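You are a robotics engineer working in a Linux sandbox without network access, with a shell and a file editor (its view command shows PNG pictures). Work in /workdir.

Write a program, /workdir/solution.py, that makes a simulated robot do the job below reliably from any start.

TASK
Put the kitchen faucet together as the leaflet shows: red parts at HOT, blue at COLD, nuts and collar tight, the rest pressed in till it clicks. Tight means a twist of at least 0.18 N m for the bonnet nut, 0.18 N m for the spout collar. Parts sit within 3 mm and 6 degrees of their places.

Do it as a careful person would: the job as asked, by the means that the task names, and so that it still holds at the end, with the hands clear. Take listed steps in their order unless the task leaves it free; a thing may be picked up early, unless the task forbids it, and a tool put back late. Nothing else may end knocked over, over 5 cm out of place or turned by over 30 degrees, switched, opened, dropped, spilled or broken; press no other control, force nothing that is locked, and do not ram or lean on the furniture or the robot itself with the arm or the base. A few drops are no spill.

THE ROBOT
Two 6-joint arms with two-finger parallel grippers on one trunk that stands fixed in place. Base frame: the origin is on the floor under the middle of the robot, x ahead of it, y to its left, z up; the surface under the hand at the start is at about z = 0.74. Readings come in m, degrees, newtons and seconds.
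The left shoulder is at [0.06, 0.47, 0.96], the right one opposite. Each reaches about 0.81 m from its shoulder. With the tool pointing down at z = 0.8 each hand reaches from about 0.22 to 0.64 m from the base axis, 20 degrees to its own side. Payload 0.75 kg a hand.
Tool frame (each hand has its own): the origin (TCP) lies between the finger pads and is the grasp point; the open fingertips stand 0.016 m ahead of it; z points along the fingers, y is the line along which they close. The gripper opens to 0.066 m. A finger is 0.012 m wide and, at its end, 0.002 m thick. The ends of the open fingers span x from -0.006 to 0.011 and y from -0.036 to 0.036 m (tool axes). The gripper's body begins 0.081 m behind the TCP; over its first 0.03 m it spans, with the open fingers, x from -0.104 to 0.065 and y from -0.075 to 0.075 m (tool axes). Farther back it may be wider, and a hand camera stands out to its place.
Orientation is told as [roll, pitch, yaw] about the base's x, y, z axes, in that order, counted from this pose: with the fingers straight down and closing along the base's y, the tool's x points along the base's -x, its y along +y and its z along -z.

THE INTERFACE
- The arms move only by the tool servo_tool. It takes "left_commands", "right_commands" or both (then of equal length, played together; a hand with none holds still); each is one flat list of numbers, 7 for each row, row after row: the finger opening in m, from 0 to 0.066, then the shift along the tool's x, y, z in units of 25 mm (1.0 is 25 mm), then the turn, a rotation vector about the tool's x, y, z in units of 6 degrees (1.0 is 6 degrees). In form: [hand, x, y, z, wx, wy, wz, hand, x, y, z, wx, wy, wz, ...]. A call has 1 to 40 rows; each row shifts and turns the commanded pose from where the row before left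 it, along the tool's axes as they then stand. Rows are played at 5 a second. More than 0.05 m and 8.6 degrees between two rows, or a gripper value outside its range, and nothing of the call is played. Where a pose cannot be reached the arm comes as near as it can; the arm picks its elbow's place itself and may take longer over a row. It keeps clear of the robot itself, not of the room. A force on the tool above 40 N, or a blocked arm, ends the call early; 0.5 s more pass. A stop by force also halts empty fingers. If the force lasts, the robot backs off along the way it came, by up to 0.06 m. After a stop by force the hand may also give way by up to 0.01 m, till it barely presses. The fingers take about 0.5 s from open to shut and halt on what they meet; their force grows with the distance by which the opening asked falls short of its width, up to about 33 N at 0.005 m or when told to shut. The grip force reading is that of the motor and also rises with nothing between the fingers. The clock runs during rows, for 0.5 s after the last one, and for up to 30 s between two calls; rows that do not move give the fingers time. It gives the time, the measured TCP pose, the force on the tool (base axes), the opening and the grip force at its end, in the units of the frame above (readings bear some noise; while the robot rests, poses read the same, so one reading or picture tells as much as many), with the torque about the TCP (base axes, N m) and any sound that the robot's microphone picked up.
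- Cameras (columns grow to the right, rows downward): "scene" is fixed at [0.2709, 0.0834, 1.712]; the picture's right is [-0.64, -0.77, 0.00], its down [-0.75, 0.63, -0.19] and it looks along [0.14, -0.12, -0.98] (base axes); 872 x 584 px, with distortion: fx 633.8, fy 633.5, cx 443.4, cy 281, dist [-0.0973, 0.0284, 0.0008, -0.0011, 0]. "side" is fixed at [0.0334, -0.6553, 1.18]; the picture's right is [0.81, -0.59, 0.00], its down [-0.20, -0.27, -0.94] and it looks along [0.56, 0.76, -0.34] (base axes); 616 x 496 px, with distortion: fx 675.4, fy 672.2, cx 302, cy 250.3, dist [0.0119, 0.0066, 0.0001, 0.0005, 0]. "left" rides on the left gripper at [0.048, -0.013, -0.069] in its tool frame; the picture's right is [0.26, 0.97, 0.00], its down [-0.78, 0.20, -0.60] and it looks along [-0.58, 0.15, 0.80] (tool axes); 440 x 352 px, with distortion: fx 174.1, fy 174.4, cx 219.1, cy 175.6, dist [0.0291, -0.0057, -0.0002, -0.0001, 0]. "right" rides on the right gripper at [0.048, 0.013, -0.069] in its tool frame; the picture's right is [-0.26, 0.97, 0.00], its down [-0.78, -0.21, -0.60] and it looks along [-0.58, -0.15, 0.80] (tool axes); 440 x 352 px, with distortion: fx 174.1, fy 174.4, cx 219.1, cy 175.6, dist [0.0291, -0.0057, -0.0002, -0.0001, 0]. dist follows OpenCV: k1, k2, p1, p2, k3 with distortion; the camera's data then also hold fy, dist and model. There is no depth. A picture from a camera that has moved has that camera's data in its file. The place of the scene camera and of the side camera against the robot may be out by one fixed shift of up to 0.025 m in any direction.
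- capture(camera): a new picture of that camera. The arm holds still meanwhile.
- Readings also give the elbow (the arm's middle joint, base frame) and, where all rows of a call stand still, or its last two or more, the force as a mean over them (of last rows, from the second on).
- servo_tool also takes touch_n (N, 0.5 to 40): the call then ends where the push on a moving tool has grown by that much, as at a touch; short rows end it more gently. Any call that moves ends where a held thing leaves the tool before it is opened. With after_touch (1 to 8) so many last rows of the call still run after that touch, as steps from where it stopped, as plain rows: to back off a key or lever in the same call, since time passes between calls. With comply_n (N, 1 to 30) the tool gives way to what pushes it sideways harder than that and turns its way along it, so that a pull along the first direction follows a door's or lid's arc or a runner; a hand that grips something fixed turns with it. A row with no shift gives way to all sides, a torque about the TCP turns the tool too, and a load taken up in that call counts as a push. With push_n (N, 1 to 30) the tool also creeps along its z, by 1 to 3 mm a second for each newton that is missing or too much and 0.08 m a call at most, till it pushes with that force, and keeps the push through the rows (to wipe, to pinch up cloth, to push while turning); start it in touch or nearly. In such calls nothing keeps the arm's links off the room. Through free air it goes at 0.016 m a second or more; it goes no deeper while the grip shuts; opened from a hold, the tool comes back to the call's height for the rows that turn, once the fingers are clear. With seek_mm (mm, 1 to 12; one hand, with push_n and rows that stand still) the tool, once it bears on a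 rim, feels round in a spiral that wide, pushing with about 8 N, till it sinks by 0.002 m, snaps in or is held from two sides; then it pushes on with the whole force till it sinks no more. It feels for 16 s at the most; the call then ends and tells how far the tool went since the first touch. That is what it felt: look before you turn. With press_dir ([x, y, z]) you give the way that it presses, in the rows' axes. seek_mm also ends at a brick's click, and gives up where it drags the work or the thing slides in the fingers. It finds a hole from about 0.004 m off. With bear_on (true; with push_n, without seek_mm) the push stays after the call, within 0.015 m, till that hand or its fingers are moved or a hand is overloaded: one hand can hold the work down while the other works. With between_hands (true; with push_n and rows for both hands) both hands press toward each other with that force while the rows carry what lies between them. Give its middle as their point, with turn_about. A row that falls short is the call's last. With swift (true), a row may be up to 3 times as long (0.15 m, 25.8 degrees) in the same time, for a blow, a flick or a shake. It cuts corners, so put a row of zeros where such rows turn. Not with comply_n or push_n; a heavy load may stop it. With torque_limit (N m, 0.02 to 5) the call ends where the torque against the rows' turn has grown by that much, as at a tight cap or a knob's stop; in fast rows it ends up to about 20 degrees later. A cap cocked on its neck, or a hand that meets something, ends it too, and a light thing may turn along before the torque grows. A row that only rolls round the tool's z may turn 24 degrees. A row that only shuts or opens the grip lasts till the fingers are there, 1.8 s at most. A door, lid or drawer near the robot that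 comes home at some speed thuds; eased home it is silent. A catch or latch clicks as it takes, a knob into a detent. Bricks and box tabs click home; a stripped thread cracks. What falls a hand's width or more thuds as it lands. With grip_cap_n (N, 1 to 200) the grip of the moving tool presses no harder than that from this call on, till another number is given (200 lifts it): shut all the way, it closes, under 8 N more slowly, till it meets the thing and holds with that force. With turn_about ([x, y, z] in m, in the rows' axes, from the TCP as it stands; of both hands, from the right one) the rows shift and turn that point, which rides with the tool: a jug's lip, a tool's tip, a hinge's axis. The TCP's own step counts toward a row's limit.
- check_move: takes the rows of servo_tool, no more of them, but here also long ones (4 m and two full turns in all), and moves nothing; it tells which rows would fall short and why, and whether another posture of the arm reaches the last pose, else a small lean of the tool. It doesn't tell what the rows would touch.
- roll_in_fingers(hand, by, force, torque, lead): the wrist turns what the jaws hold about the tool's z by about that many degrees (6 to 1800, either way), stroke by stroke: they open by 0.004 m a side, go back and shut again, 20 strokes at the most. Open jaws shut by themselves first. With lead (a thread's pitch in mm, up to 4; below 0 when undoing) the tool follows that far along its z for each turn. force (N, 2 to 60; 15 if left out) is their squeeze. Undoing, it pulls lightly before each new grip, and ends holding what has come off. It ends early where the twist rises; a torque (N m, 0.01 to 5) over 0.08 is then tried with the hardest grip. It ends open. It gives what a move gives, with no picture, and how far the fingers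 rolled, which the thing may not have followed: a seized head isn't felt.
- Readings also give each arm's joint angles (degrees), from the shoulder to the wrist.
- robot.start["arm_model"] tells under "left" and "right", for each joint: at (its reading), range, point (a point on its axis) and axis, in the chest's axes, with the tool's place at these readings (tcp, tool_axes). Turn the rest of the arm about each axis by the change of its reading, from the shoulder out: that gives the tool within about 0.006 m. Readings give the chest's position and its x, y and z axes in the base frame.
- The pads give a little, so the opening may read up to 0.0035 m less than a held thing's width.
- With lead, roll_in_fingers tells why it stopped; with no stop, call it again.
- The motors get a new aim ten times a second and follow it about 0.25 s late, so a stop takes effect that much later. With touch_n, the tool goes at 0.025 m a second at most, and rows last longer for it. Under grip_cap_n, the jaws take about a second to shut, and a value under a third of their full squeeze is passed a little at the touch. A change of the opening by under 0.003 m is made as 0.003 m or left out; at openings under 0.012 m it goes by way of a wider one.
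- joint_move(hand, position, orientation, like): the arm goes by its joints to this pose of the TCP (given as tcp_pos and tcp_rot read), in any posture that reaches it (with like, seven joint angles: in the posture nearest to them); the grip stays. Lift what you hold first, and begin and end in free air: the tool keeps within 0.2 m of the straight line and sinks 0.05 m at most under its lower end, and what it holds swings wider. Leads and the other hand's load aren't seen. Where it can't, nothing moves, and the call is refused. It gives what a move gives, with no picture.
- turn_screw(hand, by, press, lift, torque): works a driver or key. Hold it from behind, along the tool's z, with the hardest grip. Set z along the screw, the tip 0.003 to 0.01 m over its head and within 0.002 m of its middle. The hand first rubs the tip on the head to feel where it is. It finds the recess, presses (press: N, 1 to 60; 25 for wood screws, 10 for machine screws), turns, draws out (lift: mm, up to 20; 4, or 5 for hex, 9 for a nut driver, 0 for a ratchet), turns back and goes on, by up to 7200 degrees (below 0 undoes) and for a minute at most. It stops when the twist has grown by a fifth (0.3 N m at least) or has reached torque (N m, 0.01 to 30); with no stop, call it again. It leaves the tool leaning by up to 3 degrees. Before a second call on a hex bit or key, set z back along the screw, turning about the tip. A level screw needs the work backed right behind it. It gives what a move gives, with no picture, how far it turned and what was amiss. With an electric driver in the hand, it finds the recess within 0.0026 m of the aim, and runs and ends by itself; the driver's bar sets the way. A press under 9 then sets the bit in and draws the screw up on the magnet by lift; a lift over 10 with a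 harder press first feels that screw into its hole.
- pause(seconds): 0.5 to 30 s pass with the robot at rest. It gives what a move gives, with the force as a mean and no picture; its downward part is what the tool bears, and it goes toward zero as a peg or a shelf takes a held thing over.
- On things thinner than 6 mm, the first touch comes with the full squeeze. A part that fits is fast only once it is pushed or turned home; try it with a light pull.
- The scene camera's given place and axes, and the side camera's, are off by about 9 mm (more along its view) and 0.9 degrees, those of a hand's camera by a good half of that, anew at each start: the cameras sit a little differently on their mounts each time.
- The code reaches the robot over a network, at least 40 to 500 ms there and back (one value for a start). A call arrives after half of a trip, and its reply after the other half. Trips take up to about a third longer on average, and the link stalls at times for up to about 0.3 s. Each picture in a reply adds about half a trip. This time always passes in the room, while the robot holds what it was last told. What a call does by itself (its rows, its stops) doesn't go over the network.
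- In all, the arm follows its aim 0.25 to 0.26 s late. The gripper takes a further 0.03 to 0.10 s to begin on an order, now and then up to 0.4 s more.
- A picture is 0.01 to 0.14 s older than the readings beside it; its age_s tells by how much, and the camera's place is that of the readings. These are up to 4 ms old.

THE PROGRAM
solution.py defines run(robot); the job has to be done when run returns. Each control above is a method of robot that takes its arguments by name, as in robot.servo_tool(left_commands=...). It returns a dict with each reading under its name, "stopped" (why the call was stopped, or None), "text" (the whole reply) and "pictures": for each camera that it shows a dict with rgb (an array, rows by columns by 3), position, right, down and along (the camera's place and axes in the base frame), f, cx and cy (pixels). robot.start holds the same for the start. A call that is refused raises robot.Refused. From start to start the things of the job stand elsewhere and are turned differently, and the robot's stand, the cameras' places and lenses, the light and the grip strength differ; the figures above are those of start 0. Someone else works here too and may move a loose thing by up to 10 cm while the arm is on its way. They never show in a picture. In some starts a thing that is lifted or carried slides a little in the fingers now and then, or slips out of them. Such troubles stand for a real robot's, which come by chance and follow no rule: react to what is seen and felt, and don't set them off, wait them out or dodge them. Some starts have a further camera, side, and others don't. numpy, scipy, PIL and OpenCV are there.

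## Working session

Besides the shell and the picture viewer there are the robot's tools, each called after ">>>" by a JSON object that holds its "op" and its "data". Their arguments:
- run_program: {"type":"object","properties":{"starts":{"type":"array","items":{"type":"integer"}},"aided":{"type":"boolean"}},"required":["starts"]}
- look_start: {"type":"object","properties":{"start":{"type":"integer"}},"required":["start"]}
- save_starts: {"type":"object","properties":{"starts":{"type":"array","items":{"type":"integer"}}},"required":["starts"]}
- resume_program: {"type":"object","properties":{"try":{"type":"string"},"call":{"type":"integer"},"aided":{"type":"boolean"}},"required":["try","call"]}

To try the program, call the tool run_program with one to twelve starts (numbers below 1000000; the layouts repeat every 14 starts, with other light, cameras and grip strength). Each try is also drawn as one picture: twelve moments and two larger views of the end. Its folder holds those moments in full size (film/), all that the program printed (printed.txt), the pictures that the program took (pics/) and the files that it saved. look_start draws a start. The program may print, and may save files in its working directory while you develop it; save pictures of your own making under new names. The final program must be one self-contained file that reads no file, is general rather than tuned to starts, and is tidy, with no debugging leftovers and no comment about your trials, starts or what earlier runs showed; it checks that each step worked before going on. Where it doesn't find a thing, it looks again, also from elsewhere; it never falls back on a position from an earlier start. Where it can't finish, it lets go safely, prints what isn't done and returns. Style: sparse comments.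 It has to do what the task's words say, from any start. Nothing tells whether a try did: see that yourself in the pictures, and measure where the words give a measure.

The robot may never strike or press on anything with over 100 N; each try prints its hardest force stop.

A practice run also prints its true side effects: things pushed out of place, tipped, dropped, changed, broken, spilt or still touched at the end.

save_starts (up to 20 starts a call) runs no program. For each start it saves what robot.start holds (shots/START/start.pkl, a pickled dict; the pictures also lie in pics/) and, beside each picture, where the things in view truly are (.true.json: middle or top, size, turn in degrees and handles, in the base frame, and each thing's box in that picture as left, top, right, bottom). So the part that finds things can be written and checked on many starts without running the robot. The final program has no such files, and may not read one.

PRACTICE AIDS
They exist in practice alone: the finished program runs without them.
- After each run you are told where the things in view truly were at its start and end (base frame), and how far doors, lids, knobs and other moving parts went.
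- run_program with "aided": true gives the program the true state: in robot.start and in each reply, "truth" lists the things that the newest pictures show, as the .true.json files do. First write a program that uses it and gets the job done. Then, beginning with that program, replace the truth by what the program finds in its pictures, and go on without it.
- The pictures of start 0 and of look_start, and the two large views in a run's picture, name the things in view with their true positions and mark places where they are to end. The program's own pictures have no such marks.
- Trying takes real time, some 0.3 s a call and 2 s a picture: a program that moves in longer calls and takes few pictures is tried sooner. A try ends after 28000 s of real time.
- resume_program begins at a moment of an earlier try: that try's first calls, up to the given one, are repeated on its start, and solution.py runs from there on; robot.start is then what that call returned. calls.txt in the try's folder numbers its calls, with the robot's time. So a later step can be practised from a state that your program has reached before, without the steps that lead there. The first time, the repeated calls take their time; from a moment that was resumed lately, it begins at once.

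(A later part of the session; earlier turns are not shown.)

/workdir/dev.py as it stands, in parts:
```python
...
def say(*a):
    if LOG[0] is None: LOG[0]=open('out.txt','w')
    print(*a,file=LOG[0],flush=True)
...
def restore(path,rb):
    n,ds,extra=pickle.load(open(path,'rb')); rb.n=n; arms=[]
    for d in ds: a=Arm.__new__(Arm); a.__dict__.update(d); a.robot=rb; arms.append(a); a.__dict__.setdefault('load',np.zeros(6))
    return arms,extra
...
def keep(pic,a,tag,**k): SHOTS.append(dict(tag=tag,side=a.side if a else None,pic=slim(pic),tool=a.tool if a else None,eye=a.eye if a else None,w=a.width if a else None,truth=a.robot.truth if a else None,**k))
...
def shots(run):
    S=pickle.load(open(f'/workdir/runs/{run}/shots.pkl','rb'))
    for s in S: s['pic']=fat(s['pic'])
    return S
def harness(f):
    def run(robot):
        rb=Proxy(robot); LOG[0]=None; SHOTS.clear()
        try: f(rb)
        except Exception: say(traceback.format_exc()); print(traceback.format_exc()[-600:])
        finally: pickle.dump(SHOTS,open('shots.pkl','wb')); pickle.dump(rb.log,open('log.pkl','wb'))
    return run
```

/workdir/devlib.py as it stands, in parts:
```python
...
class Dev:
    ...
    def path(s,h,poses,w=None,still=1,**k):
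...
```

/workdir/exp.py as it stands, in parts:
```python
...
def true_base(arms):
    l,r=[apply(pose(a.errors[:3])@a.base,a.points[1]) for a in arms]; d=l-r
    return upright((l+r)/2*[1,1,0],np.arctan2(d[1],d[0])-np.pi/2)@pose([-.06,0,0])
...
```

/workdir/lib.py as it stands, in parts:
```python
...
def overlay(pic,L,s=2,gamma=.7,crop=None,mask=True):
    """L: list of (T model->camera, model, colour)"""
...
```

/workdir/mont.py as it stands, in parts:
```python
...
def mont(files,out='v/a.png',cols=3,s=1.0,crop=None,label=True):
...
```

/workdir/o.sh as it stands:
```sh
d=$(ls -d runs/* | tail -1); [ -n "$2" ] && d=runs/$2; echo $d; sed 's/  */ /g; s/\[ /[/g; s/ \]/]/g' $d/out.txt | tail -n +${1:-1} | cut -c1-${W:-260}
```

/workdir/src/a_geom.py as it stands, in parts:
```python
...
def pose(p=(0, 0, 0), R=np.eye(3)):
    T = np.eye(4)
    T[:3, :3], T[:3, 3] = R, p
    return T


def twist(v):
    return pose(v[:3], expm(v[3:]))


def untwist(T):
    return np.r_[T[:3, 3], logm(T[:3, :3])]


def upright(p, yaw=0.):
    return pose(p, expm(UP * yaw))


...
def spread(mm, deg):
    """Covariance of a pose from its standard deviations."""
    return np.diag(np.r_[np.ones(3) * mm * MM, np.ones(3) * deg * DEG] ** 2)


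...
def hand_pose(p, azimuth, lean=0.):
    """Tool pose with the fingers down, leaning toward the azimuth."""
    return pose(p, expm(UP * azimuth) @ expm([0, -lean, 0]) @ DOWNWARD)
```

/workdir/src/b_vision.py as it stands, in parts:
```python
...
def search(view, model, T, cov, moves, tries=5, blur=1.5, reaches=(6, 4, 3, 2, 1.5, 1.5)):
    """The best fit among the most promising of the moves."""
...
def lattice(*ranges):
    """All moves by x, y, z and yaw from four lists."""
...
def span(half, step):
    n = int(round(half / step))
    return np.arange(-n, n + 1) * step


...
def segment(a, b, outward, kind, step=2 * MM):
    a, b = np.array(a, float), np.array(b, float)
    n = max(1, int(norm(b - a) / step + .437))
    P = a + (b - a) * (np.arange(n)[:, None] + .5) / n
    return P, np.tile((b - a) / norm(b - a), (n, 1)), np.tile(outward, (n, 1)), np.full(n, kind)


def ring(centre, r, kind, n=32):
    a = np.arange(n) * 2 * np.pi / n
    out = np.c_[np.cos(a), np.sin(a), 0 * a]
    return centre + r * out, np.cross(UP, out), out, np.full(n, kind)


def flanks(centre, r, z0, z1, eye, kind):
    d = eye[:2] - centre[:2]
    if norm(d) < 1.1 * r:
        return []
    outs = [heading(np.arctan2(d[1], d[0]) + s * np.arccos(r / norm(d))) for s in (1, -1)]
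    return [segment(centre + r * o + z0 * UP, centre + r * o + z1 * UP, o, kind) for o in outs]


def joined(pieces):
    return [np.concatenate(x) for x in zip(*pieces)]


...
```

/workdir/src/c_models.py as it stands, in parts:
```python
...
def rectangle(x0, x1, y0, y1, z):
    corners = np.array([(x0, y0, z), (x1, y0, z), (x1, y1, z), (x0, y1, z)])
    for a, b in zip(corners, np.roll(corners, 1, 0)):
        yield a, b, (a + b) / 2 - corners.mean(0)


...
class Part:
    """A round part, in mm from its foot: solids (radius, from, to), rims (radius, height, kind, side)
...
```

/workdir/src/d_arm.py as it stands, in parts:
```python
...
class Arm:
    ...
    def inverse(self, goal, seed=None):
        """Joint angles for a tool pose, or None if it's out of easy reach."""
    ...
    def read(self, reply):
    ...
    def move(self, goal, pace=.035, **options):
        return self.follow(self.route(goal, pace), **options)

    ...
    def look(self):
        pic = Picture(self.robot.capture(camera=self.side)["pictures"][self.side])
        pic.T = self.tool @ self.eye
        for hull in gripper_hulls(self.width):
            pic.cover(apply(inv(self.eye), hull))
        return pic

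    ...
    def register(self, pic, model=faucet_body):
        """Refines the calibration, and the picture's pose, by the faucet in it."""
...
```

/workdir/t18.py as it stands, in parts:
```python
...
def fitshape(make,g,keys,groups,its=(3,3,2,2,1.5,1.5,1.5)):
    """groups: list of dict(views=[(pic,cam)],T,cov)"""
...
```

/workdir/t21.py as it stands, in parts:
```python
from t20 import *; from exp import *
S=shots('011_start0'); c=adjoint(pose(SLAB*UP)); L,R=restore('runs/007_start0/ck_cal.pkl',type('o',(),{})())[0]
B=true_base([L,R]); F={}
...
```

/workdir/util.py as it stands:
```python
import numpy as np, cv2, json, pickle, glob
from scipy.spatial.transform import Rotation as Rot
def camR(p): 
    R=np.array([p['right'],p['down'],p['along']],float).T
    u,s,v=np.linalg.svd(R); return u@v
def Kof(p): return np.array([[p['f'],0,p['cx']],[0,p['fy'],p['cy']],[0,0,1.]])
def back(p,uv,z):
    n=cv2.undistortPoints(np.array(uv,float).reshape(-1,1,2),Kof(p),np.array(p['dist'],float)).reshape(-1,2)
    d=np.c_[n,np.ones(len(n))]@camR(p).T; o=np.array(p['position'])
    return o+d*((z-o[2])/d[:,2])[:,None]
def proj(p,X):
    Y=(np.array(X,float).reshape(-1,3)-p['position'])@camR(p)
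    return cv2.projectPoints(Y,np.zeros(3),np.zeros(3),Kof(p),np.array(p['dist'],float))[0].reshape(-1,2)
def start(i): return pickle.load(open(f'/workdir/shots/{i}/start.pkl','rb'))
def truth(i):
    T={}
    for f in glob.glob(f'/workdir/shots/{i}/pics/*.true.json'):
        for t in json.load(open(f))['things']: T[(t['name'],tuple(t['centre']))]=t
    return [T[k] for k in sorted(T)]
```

View /workdir/v/a.png

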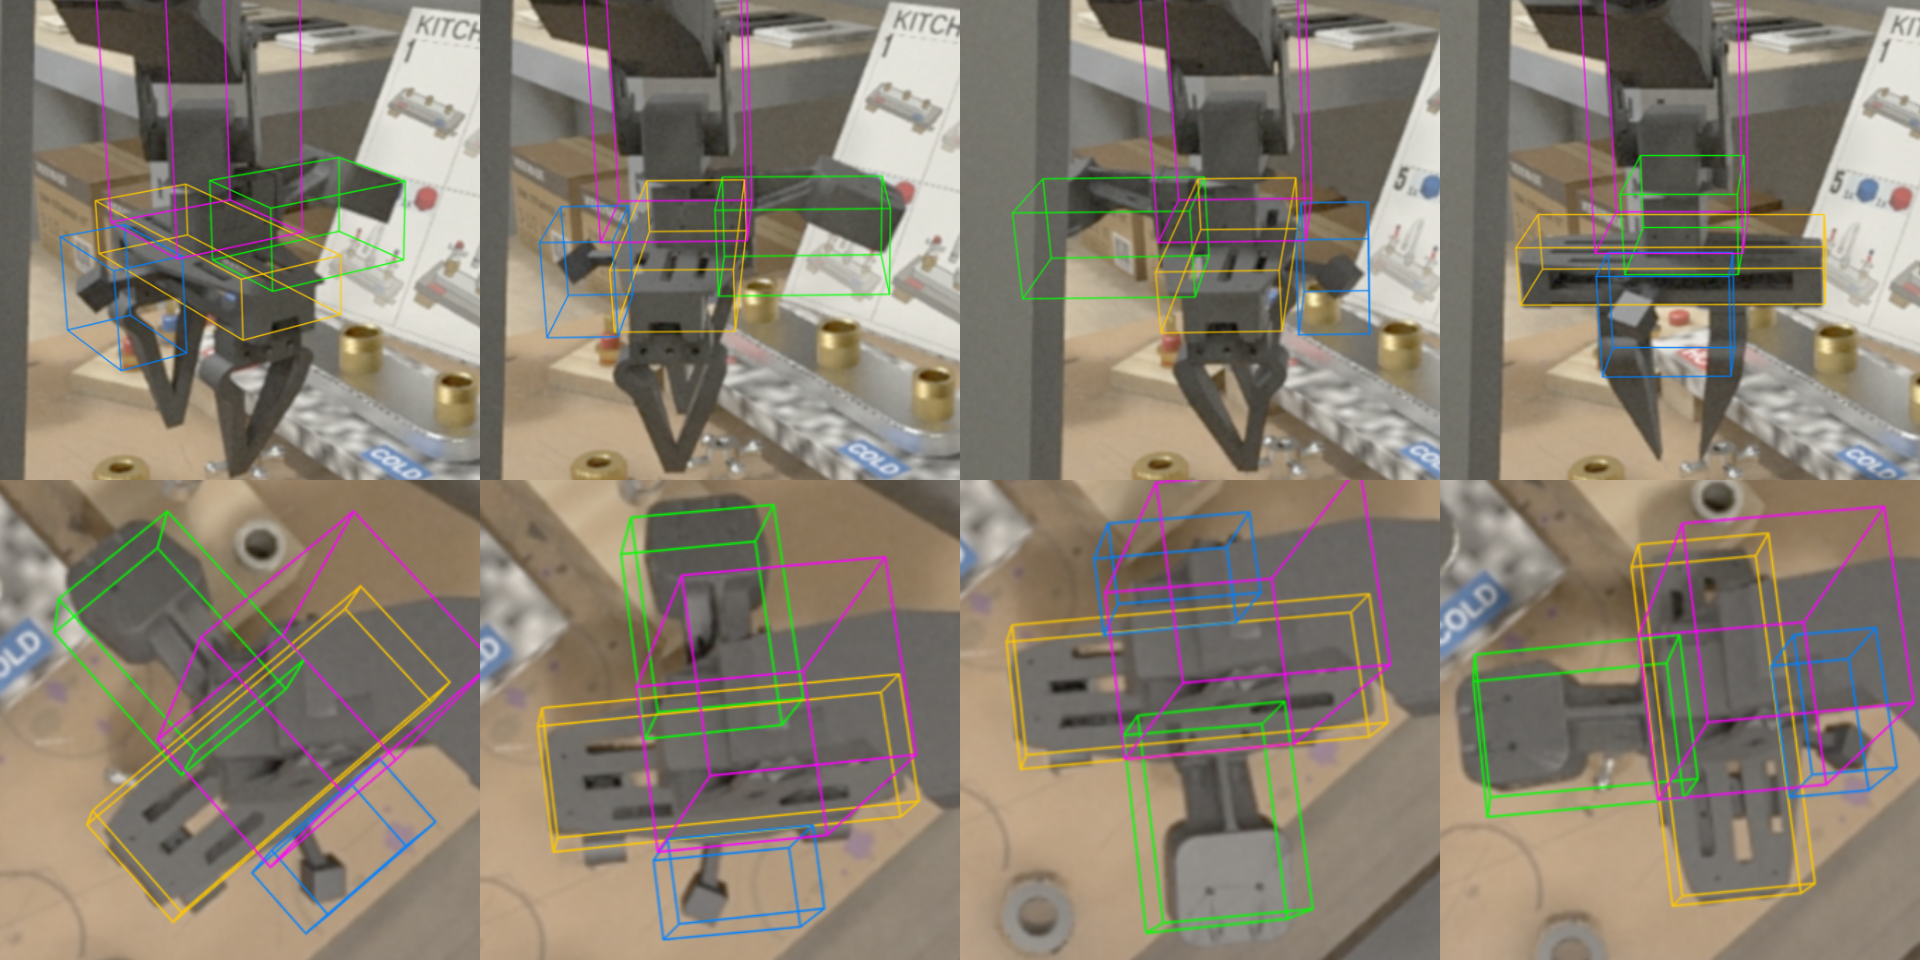

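View /workdir/v/b.png

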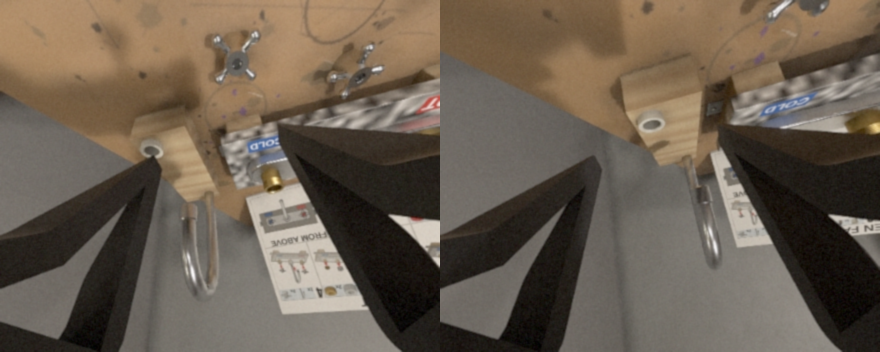

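```bash
cd /workdir && cat > t22.py <<'EOF'
from exp import *
L,R=restore('runs/007_start0/ck_cal.pkl',type('o',(),{})())[0]
print(R.points,R.axes,R.rest[:3,3],np.degrees(R.zero),np.degrees(R.limits),sep='\n')
def fmap(a,p,azs=range(-60,121,15),leans=range(0,91,10)):
    print(p); print('    ',' '.join(f'{az:8d}' for az in azs))
    for l in leans:
        row=[]
        for az in azs:
            q=a.inverse(hand_pose(p,az*DEG,l*DEG)); row.append('       .' if q is None else '%2.0f/%2.0f/%2.0f'%(np.degrees(q[2]),abs(np.degrees(q[3])),np.degrees(q[4])))
        print(f'{l:4d}',' '.join(row))
for p in([-.085,-.25,.795],[-.16,-.275,.795],[.07,-.215,.87],[0,-.24,.87],[0,0,.93],[0,0,.98],[-.056,0,1.06]): fmap(R,np.array(p))
EOF
python3 t22.py
```

```text
[[ 0.06 -0.47  0.91]
 [ 0.06 -0.47  0.96]
 [ 0.12 -0.39  1.25]
 [ 0.25 -0.24  1.27]
 [ 0.31 -0.16  1.28]
 [ 0.31 -0.17  1.18]]
[[ 0.    0.    1.  ]
 [-0.77  0.64  0.  ]
 [-0.77  0.64  0.  ]
 [ 0.63  0.76  0.12]
 [-0.77  0.64  0.  ]
 [-0.01 -0.02 -1.  ]]
[ 0.31 -0.17  1.08]
[50.26  7.91 75.41  0.06 97.94 49.95]
[[-171.  171.]
 [-100.   66.]
 [   6.  174.]
 [-171.  171.]
 [-101.  122.]
 [-171.  171.]]
[-0.09 -0.25  0.8 ]
          -60      -45      -30      -15        0       15       30       45       60       75       90      105      120
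   0 100/ 4/51 100/ 4/51 100/ 4/51 100/ 4/51 100/ 4/51 100/ 4/51 100/ 4/51 100/ 4/51 100/ 4/51 100/ 4/51 100/ 4/51 100/ 4/51 100/ 4/51
  10 99/17/53 102/17/49 104/17/45 106/16/42 107/13/39 108/ 9/37 109/ 4/37 109/ 0/37 108/ 4/39 106/ 7/42 104/ 9/45 102/ 9/48 100/ 9/52
  20 98/28/56 103/31/50 107/33/42 111/33/35 114/30/29 116/21/24 117/ 5/21 117/11/23 115/21/28 112/25/34 108/25/41 104/23/49 99/21/56
  30 96/38/62 104/44/53 110/50/43 116/56/33 120/62/23 123/63/13        .        . 121/55/22 117/49/32 111/43/42 104/36/52 97/31/61
  40 94/46/68 103/54/58 112/64/48 119/78/37        .        .        .        .        . 120/72/36 113/58/46 105/47/57 96/39/67
  50 92/52/76 102/62/65 113/75/54        .        .        .        .        .        .        . 114/69/53 104/56/63 93/45/74
  60 89/58/83 101/69/72        .        .        .        .        .        .        .        . 114/77/62 102/62/71 90/51/82
  70 85/63/91 98/74/80        .        .        .        .        .        .        .        .        . 100/67/79 87/56/90
  80 81/68/99 96/78/89        .        .        .        .        .        .        .        .        . 97/72/88 83/61/97
  90 78/73/106        .        .        .        .        .        .        .        .        .        . 94/76/96 80/66/105
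[-0.16 -0.28  0.8 ]
          -60      -45      -30      -15        0       15       30       45       60       75       90      105      120
   0 119/ 4/42 119/ 4/42 119/ 4/42 119/ 4/42 119/ 4/42 119/ 4/42 119/ 4/42 119/ 4/42 119/ 4/42 119/ 4/42 119/ 4/42 119/ 4/42 119/ 4/42
  10 118/18/45 120/20/41 122/20/38 124/19/34 125/16/32 126/11/29 127/ 6/28 127/ 1/29 126/ 6/30 125/ 9/33 123/11/36 121/12/40 119/11/43
  20 117/30/50 121/34/44 125/38/37 128/41/30 131/41/23 133/33/17 134/11/14 134/16/15 133/30/20 130/33/27 127/32/34 123/28/40 119/24/47
  30 115/39/56 121/46/49 127/55/40 132/65/32 137/79/23        .        .        . 138/79/18 134/64/27 129/52/36 124/43/45 118/35/53
  40 112/46/64 120/55/56 127/67/47        .        .        .        .        .        .        . 131/67/43 124/53/51 116/42/60
  50 109/51/72 118/61/63 127/75/55        .        .        .        .        .        .        . 132/76/52 123/60/59 114/48/68
  60 106/55/80 116/66/72        .        .        .        .        .        .        .        .        . 121/64/68 111/52/76
  70 102/58/88 113/69/80        .        .        .        .        .        .        .        .        . 119/68/77 108/55/84
  80 99/61/97 110/72/89        .        .        .        .        .        .        .        .        . 116/70/85 105/58/92
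  90 95/65/105 107/74/97        .        .        .        .        .        .        .        .        . 112/72/94 101/61/101
[ 0.07 -0.21  0.87]
          -60      -45      -30      -15        0       15       30       45       60       75       90      105      120
   0 32/ 4/92 32/ 4/92 32/ 4/92 32/ 4/92 32/ 4/92 32/ 4/92 32/ 4/92 32/ 4/92 32/ 4/92 32/ 4/92 32/ 4/92 32/ 4/92 32/ 4/92
  10 34/14/90 41/14/84 47/13/79 51/11/75 53/ 9/72 55/ 6/70 55/ 3/70 54/ 0/71 52/ 2/74 49/ 4/77 44/ 5/82 37/ 6/87 28/ 6/94
  20 34/24/90 47/24/79 56/23/70 63/20/62 67/16/56 70/ 9/53 70/ 2/52 69/ 5/54 65/10/59 60/14/66 52/16/75 41/16/85        .
  30 34/34/91 52/35/76 64/35/64 72/33/52 78/27/43 82/16/37 82/ 0/35 80/14/39 76/22/48 68/26/58 58/27/70 44/26/83        .
  40 33/43/93 55/46/75 70/48/60 80/49/46 87/46/33 91/31/22 92/ 7/19 89/33/27 84/41/39 75/41/53 63/39/68 46/36/84        .
  50 31/53/96 58/56/76 74/62/60 86/69/44 94/77/28        .        . 97/72/21 90/64/36 80/57/52 66/51/68 46/46/85        .
  60        . 59/66/79 77/75/62        .        .        .        .        .        . 83/72/55 68/62/71 46/56/88        .
  70        . 59/76/82        .        .        .        .        .        .        .        . 69/72/75 45/65/91        .
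  80        .        .        .        .        .        .        .        .        .        .        .        .        .
  90        .        .        .        .        .        .        .        .        .        .        .        .        .
[ 0.   -0.24  0.87]
          -60      -45      -30      -15        0       15       30       45       60       75       90      105      120
   0 72/ 4/73 72/ 4/73 72/ 4/73 72/ 4/73 72/ 4/73 72/ 4/73 72/ 4/73 72/ 4/73 72/ 4/73 72/ 4/73 72/ 4/73 72/ 4/73 72/ 4/73
  10 72/15/73 75/14/69 78/14/65 81/12/62 82/10/59 83/ 7/58 84/ 3/57 83/ 0/58 82/ 3/60 80/ 5/63 77/ 6/67 74/ 6/70 71/ 6/74
  20 72/25/74 78/26/66 84/25/59 88/23/52 92/18/46 94/11/43 94/ 2/42 93/ 6/44 91/12/48 87/16/55 82/18/62 76/17/69 70/16/77
  30 72/35/77 81/37/66 89/39/55 95/38/45 100/33/35 103/21/28 103/ 0/26 102/19/31 98/28/39 93/31/49 86/30/59 77/28/70 68/25/81
  40 71/44/80 83/48/68 93/53/55 101/57/41 107/59/28 111/49/16        . 109/48/20 105/51/33 98/48/47 89/43/60 78/39/73 66/34/86
  50 70/52/85 84/59/71 96/67/57 105/77/43        .        .        .        . 110/77/35 102/65/49 91/55/62 79/48/76 64/42/91
  60 68/60/90 84/68/76 97/79/62        .        .        .        .        .        . 104/79/54 93/66/67 78/57/81 61/50/96
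  70 67/68/95 84/76/81        .        .        .        .        .        .        .        . 93/75/74 77/64/87 59/58/101
  80 64/75/101        .        .        .        .        .        .        .        .        .        . 76/72/93 56/65/107
  90        .        .        .        .        .        .        .        .        .        .        . 74/79/99        .
[0.   0.   0.93]
          -60      -45      -30      -15        0       15       30       45       60       75       90      105      120
   0        .        .        .        .        .        .        .        .        .        .        .        .        .
  10        .        .        .        .        .        .        .        .        .        .        .        .        .
  20        .        .        .        .        .        .        .        .        .        .        .        .        .
  30        .        .        .        .        . 36/23/69 45/15/60 48/ 5/57 46/ 5/60 38/14/67        .        .        .
  40        .        .        .        . 39/39/68 54/34/53 61/23/42 64/ 5/38 62/13/41 55/25/51 41/30/66        .        .
  50        .        .        .        . 51/53/60 65/51/43 73/41/28 75/ 7/20 73/30/26 66/43/41 53/45/58 25/44/79        .
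  60        .        .        . 31/64/78 58/69/57 73/74/38 81/80/20        . 81/72/18 74/67/36 61/61/54 37/56/74        .
  70        .        .        . 37/76/76        .        .        .        .        .        . 65/77/55 42/68/73        .
  80        .        .        .        .        .        .        .        .        .        .        . 44/80/75        .
  90        .        .        .        .        .        .        .        .        .        .        .        .        .
[0.   0.   0.98]
          -60      -45      -30      -15        0       15       30       45       60       75       90      105      120
   0        .        .        .        .        .        .        .        .        .        .        .        .        .
  10        .        .        .        .        .        .        .        .        .        .        .        .        .
  20        .        .        .        .        .        .        .        .        .        .        .        .        .
  30        .        .        .        .        .        . 34/14/71 38/ 5/67 35/ 5/70        .        .        .        .
  40        .        .        .        . 26/37/78 46/31/61 55/21/50 58/ 5/46 56/11/49 48/22/59 30/28/75        .        .
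  50        .        .        .        . 44/50/66 60/46/48 68/34/34 71/ 6/28 69/23/33 61/37/46 47/41/63        .        .
  60        .        .        .        . 54/64/60 69/66/41 77/62/23        . 78/52/21 71/58/39 57/57/57 28/54/79        .
  70        .        .        . 32/74/79 60/80/59        .        .        .        .        . 63/73/56 38/66/76        .
  80        .        .        .        .        .        .        .        .        .        .        . 43/78/76        .
  90        .        .        .        .        .        .        .        .        .        .        .        .        .
[-0.06  0.    1.06]
          -60      -45      -30      -15        0       15       30       45       60       75       90      105      120
   0        .        .        .        .        .        .        .        .        .        .        .        .        .
  10        .        .        .        .        .        .        .        .        .        .        .        .        .
  20        .        .        .        .        .        .        .        .        .        .        .        .        .
  30        .        .        .        .        .        . 34/16/79 39/ 7/75 38/ 2/76 31/11/83        .        .        .
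  40        .        .        .        . 25/38/87 46/32/71 56/22/60 59/ 9/55 59/ 6/56 53/18/63 41/26/76        .        .
  50        .        .        .        . 44/49/75 60/44/58 69/33/45 73/12/37 72/13/39 67/30/49 56/38/64 35/42/82        .
  60        .        .        .        . 55/62/69 70/60/50 79/53/33 83/22/20 82/30/24 77/49/39 66/53/57 47/54/76        .
  70        .        .        . 37/73/85 63/76/66 78/80/47        .        . 90/78/15 84/75/35 73/70/54 56/66/73        .
  80        .        .        .        .        .        .        .        .        .        .        . 61/79/73 29/76/91
  90        .        .        .        .        .        .        .        .        .        .        .        .        .
```

```bash
cd /workdir && cat > solution.py <<'EOF'
import sys; sys.path.insert(0,'/workdir')
from exp import *
def main(rb):
    arms,e=restore('/workdir/runs/007_start0/ck_cal.pkl',rb); L,R=arms; a=R
    for p,az,lean in[((-.17,-.30,.93),0,20),((-.14,-.33,.90),20,15),((-.08,-.36,.90),60,25),((-.0,-.35,.88),80,40),((.04,-.31,.86),80,45),((.06,-.28,.84),80,45),((.0,-.32,.96),80,35),((-.1,-.34,1.0),40,15),((-.06,-.24,1.02),10,10),((-.12,-.1,1.02),-40,0),((-.10,-.1,.92),-50,20),((-.15,-.14,.84),-40,25)]:
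        g=hand_pose(p,az*DEG,lean*DEG)
        if a.inverse(g) is None: say('no',p); continue
        a.move(g,opening=OPEN); pic=a.look(); ok=a.register(pic); say(p,ok,(untwist(a.fix)*S6).round(1)); keep(pic,a,'spout')
run=harness(main)
EOF
python3 -c "
import util,json,glob
for i in range(14):
    T=util.truth(i); st=util.start(i); print(i,[(t['name'][:14],t['centre'],t['size'],t['yaw']) for t in T if not any(k in t['name'] for k in('nut','handle','collar','spout','cartridge','button'))],st['pictures']['scene']['position'],'side' in st['pictures'])
" | cut -c1-330
```

```text
0 [] [0.2709 0.0834 1.712 ] True
1 [] [0.4965 0.0326 1.7207] True
2 [] [0.1066 0.3765 2.0131] True
3 [] [ 0.6351 -0.0915  1.7213] True
4 [] [0.1949 0.2052 1.6964] True
5 [] [ 0.6551 -0.0785  1.7151] True
6 [] [0.6443 0.064  1.7315] True
7 [] [0.6455 0.0598 2.0544] True
8 [] [0.0092 0.2059 2.0351] True
9 [] [ 0.5098 -0.0904  1.7089] True
10 [('faucet leaflet', [0.726, 0.048, 0.873], [0.42, 0.193, 0.265], -90.0)] [ 0.6245 -0.0815  1.6919] True
11 [] [0.1592 0.971  1.4896] True
12 [('faucet leaflet', [0.727, 0.092, 0.873], [0.42, 0.193, 0.265], -85.0)] [ 0.5842 -0.187   1.6792] True
13 [] [0.5305 0.0814 1.7922] True
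```

>>> {"op": "resume_program", "data": {"try": "007_start0", "call": 41, "aided": true}}

```text
start 0: the program ran to its end; ended at 102 s after 24 calls; force stops 0; side effects: none; picture: runs/012_start0/film.png
truly, at the start (base frame, m): red valve cartridge middle [0.429, 0.197, 0.772], turned -62.0 degrees; blue valve cartridge middle [0.478, 0.223, 0.772], turned -62.0 degrees; spout bushing middle [0.423, -0.247, 0.778], turned -91.0 degrees; bonnet nut middle [0.29, 0.197, 0.749], turned -89.0 degrees; bonnet nut middle [0.347, 0.052, 0.749], turned -88.0 degrees; cross handle middle [0.415, 0.003, 0.756], turned -98.0 degrees; cross handle middle [0.362, -0.123, 0.756], turned -56.0 degrees; red index button middle [0.522, 0.247, 0.76], turned -62.0 degrees; blue index button middle [0.562, 0.268, 0.76], turned -62.0 degrees; spout collar middle [0.289, -0.029, 0.752], turned -75.0 degrees; gooseneck spout middle [0.518, -0.215, 0.852], turned -91.0 degrees; cartridge board middle [0.493, 0.232, 0.749], turned -62.0 degrees; spout board middle [0.499, -0.232, 0.762], turned -91.0 degrees
truly, at the end (base frame, m): red valve cartridge middle [0.429, 0.197, 0.772], turned -62.0 degrees; blue valve cartridge middle [0.478, 0.223, 0.772], turned -62.0 degrees; spout bushing middle [0.423, -0.247, 0.778], turned -91.0 degrees; bonnet nut middle [0.29, 0.197, 0.749], turned -89.0 degrees; bonnet nut middle [0.347, 0.052, 0.749], turned -88.0 degrees; cross handle middle [0.415, 0.003, 0.756], turned -98.0 degrees; cross handle middle [0.362, -0.123, 0.756], turned -56.0 degrees; red index button middle [0.522, 0.247, 0.76], turned -62.0 degrees; blue index button middle [0.562, 0.268, 0.76], turned -62.0 degrees; spout collar middle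 [0.289, -0.029, 0.752], turned -75.0 degrees; gooseneck spout middle [0.518, -0.215, 0.852], turned -91.0 degrees; spout board middle [0.499, -0.232, 0.762], turned -91.0 degrees; cartridge board middle [0.493, 0.232, 0.749], turned -62.0 degrees
```

```bash
cd /workdir && sh o.sh; rm -f v/*.png; python3 -c "
from exp import *
S=shots('012_start0'); mont([overlay(s['pic'],[],1,.7,mask=False) for s in S],cols=4)"
```

```text
runs/012_start0
(-0.17, -0.3, 0.93) True [-0.4 -0.2 -0.2 -0. 0. 0.]
(-0.14, -0.33, 0.9) False [-0.4 -0.2 -0.2 -0. 0. 0.]
(-0.08, -0.36, 0.9) True [-0.1 -2.1 -1.1 -0.1 0. -0.]
(-0.0, -0.35, 0.88) True [-1.7 1.5 0.7 0.1 0. 0.1]
(0.04, -0.31, 0.86) True [-0.6 1.1 0.5 0.1 0. 0.1]
(0.06, -0.28, 0.84) True [-0.3 -0.9 -0.4 -0.1 0. 0.]
(0.0, -0.32, 0.96) True [-0.3 2.2 1. 0.1 -0. 0.1]
(-0.1, -0.34, 1.0) True [-0.1 0.8 0.3 0. -0. 0.]
(-0.06, -0.24, 1.02) True [-0.3 1. 0.2 0. 0. 0.]
(-0.12, -0.1, 1.02) True [-0. -0.2 -0.1 -0. 0. 0.]
(-0.1, -0.1, 0.92) True [-0.1 -0.6 -0. -0. 0. -0.]
(-0.15, -0.14, 0.84) True [0.5 -0.8 0.1 -0. -0. -0.]
```

View /workdir/v/a.png

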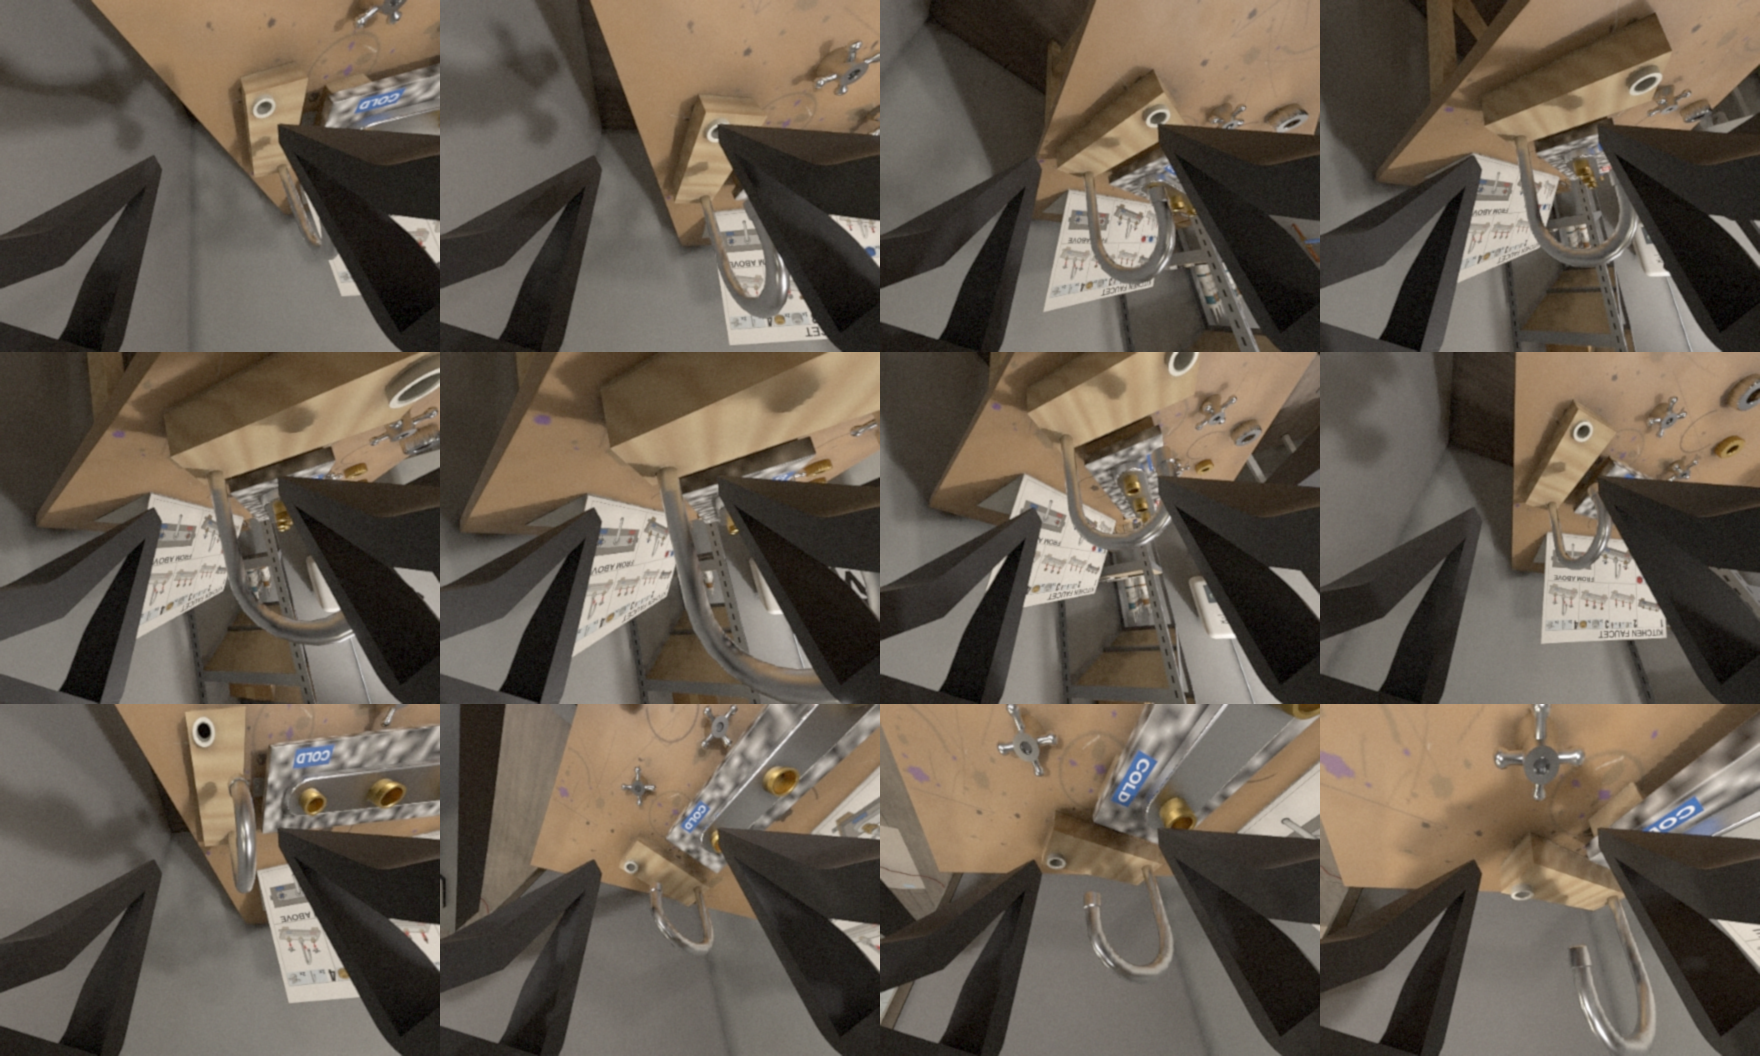

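```bash
cd /workdir && rm -f v/*.png; cat > t23.py <<'EOF'
from exp import *
from t18 import fitshape
class Sp:
    height=.2
    def __init__(s,g): s.g=g
    def pieces(s,eye):
        g={k:v*MM for k,v in s.g.items()}; b=g['bend']; zc=.217-g['r']-b
        yield from [segment(g['r']*p[2][0]+.05*UP,g['r']*p[2][0]+zc*UP,p[2][0],ANY,(zc-.05)/40) for p in flanks(np.zeros(3),.009,0,.1,eye,ANY)]
        a=np.linspace(0,np.pi,50)[:,None]; c=b*(np.cos(a)-1)*[1,0,0]+(zc+b*np.sin(a))*UP; t=-np.sin(a)*[1,0,0]+np.cos(a)*UP
        d=eye-c; d-=t*(d*t).sum(1)[:,None]; D=norm(d,axis=1)[:,None]; d/=D; k=g['r']/D
        for side in(1,-1):
            o=side*np.cross(t,d)*np.sqrt(1-k*k)+k*d; yield c+g['r']*o,t,o,np.full(len(a),ANY)
        o=np.array([-2*b,0,0])
        for p in flanks(np.array([-.115,0,0]),.01,0,.1,eye,ANY):
            n=p[2][0]; yield segment(o+g['r']*n+g['z1']*UP,o+g['r']*n+zc*UP,n,ANY,(zc-g['z1'])/8); yield segment(o+g['ra']*n+g['z0']*UP,o+g['ra']*n+g['z1']*UP,n,ANY,(g['z1']-g['z0'])/8)
        for z in(g['z0'],g['z1']):
            rim=ring(o+z*UP,g['ra'],ANY); yield [e[rim[2]@(eye-[-.115,0,0])>.01] for e in rim]
    def hides(s,P,eye): return np.zeros(len(P),bool)
    def __call__(s,eye): return joined(s.pieces(eye))
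class Bx:
    def __init__(s,g): s.g=g
    def pieces(s,eye):
        g={k:v*MM for k,v in s.g.items()}
        for a,b,out in rectangle(-g['x'],g['x'],-g['y'],g['y'],g['z']): yield segment(a,b,out,ANY,norm(b-a)/30)
    hides=Sp.hides; __call__=Sp.__call__
S=shots('012_start0')+[s for s in shots('011_start0') if s['tag']=='spout']; L,R=restore('runs/007_start0/ck_cal.pkl',type('o',(),{})())[0]; B=true_base([L,R])
V=[(s['pic'],s['pic'].T) for s in S]
g=dict(r=9.,bend=57.,z0=110.,z1=128.,ra=11.)
T=B@upright([.575,-.216,.743],-DEG); f=search(V[10],Sp(g),T,spread(3,1),lattice(span(.01,.002),span(.01,.002),[0],span(4*DEG,2*DEG))); print(f.quality); 
f=Fit(V,Sp(g),f.T,spread(3,1),(6,4,3,2,2)); G=dict(views=V,T=f.T,cov=spread(3,1)); m=fitshape(Sp,g,list(g),[G],its=(4,4,3,3,2,2,1.5,1.5)); T=G['T']@twist(G['x']); print(untwist(T)*S6)
gb=dict(x=95.,y=36.,z=44.); Gb=dict(views=V,T=B@upright([.499,-.232,.74],-DEG),cov=spread([5,5,.1],[.1,.1,2])); mb=fitshape(Bx,gb,list(gb),[Gb],its=(8,6,4,4,3,3,2,2,1.5)); Tb=Gb['T']@twist(Gb['x']); print(untwist(Tb)*S6,untwist(inv(Tb)@T)*S6)
mk=lambda g:Part('',[(12,0,20),(g['r'],20,g['z'])],[(g['r'],g['z'],ANY,ROUND),(g['ri'],g['z'],ANY,ROUND),(g['r'],20,ANY,NEAR)])
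gg=dict(r=13.3,z=29.,ri=9.2); Gg=dict(views=V,T=Tb@pose([-.076,-.016,.024]),cov=spread([2,2,.05],[.1,.1,.1])); mg=fitshape(mk,gg,list(gg),[Gg]); Tg=Gg['T']@twist(Gg['x']); print(untwist(inv(Tb)@Tg)*S6)
mont([overlay(V[i][0],[(inv(V[i][1])@T,m,(0,255,0)),(inv(V[i][1])@Tb,mb,(0,0,255)),(inv(V[i][1])@Tg,mg,(255,0,0))],2,.7,c,mask=False) for i,c in((2,(120,60,340,300)),(3,(130,10,350,280)),(5,(140,30,360,340)),(11,(160,90,340,352)))],cols=4)
EOF
python3 t23.py
```

```text
0.5984281799444707
{'r': 8.75, 'bend': 57.43, 'z0': 110.16, 'z1': 128.31, 'ra': 10.02} sd [0.07 0.11 0.42 0.4  0.18] [0.14]
[  78.9  -225.06  740.46    1.48   -0.88    0.5 ]
{'x': 95.18, 'y': 36.22, 'z': 44.31} sd [0.11 0.08 0.13] [0.48]
[ -10.38 -232.66  740.      0.     -0.12   -1.1 ] [89.12  9.32  0.26  1.49 -0.74  1.6 ]
{'r': 13.69, 'z': 29.09, 'ri': 9.1} sd [0.08 0.1  0.1 ] [0.45]
[-76.33 -15.95  24.     0.    -0.01   0.  ]/workdir/t23.py:12: RuntimeWarning: invalid value encountered in sqrt
  o=side*np.cross(t,d)*np.sqrt(1-k*k)+k*d; yield c+g['r']*o,t,o,np.full(len(a),ANY)
/workdir/src/b_vision.py:29: RuntimeWarning: invalid value encountered in cast
  i, j = np.round(u[..., 1]).astype(int), np.round(u[..., 0]).astype(int)
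```

View /workdir/v/a.png

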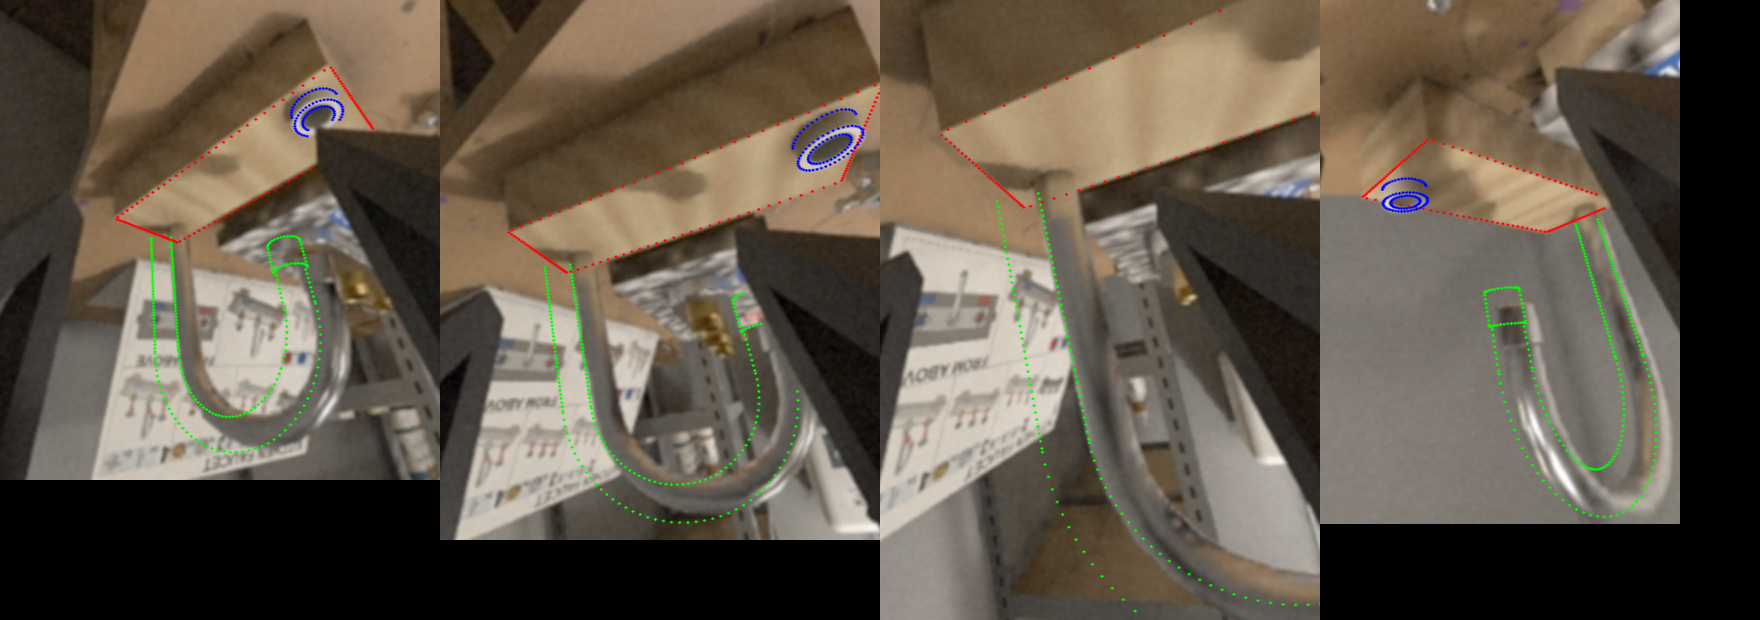

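```bash
cd /workdir && rm -f v/*.png; python3 - <<'EOF'
s=open('t23.py').read()
a=s.index("T=B@upright([.575"); b=s.index("gb=dict"); c=s.index("mk=lambda")
s=s[:a]+s[b:c]+"""T=Tb@pose([.076,.016,.003]); V2=[v for i,v in enumerate(V) if i in(1,2,3,4,5,6,7,9,10,11,12,13)]
f=Fit(V2,Sp(g),T,spread(1,1),(4,3,3,2,2)); G=dict(views=V2,T=f.T,cov=spread([2,2,.3],1)); m=fitshape(Sp,g,list(g),[G],its=(5,5,4,4,4,3,3,3,2,2,1.5,1.5)); T=G['T']@twist(G['x']); print(untwist(inv(Tb)@T)*S6)
"""+s[c:]
s=s.replace("k=g['r']/D","k=np.minimum(g['r']/D,.9)").replace("zc=.217-g['r']-b","zc=g['zc']").replace("ra=11.)","ra=11.,zc=151.)")
open('t23.py','w').write(s)
EOF
python3 t23.py
```

```text
{'x': 95.18, 'y': 36.22, 'z': 44.31} sd [0.11 0.08 0.13] [0.48]Traceback (most recent call last):
  File "/workdir/t23.py", line 29, in <module>
    gb=dict(x=95.,y=36.,z=44.); Gb=dict(views=V,T=B@upright([.499,-.232,.74],-DEG),cov=spread([5,5,.1],[.1,.1,2])); mb=fitshape(Bx,gb,list(gb),[Gb],its=(8,6,4,4,3,3,2,2,1.5)); Tb=Gb['T']@twist(Gb['x']); print(untwist(Tb)*S6,untwist(inv(Tb)@T)*S6)
                                                                                                                                                                                                                                                ^
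NameError: name 'T' is not defined. Did you mean: 'Tb'?
```

View /workdir/v/a.png

```text
The path /workdir/v/a.png does not exist. Please provide a valid path.
```

```bash
cd /workdir && sed -i 's/print(untwist(Tb)\*S6,untwist(inv(Tb)@T)\*S6)/print(untwist(Tb)*S6)/' t23.py; python3 t23.py
```

```text
{'x': 95.18, 'y': 36.22, 'z': 44.31} sd [0.11 0.08 0.13] [0.48]
[ -10.38 -232.66  740.      0.     -0.12   -1.1 ]
{'r': 8.84, 'bend': 55.12, 'z0': 110.66, 'z1': 127.98, 'ra': 10.8, 'zc': 153.42} sd [0.04 0.09 0.52 0.54 0.18 0.32] [0.31]
[74.74 17.84  1.12 -0.03 -0.88 -0.11]
{'r': 13.69, 'z': 29.09, 'ri': 9.1} sd [0.08 0.1  0.1 ] [0.45]
[-76.33 -15.95  24.     0.    -0.01   0.  ]
```

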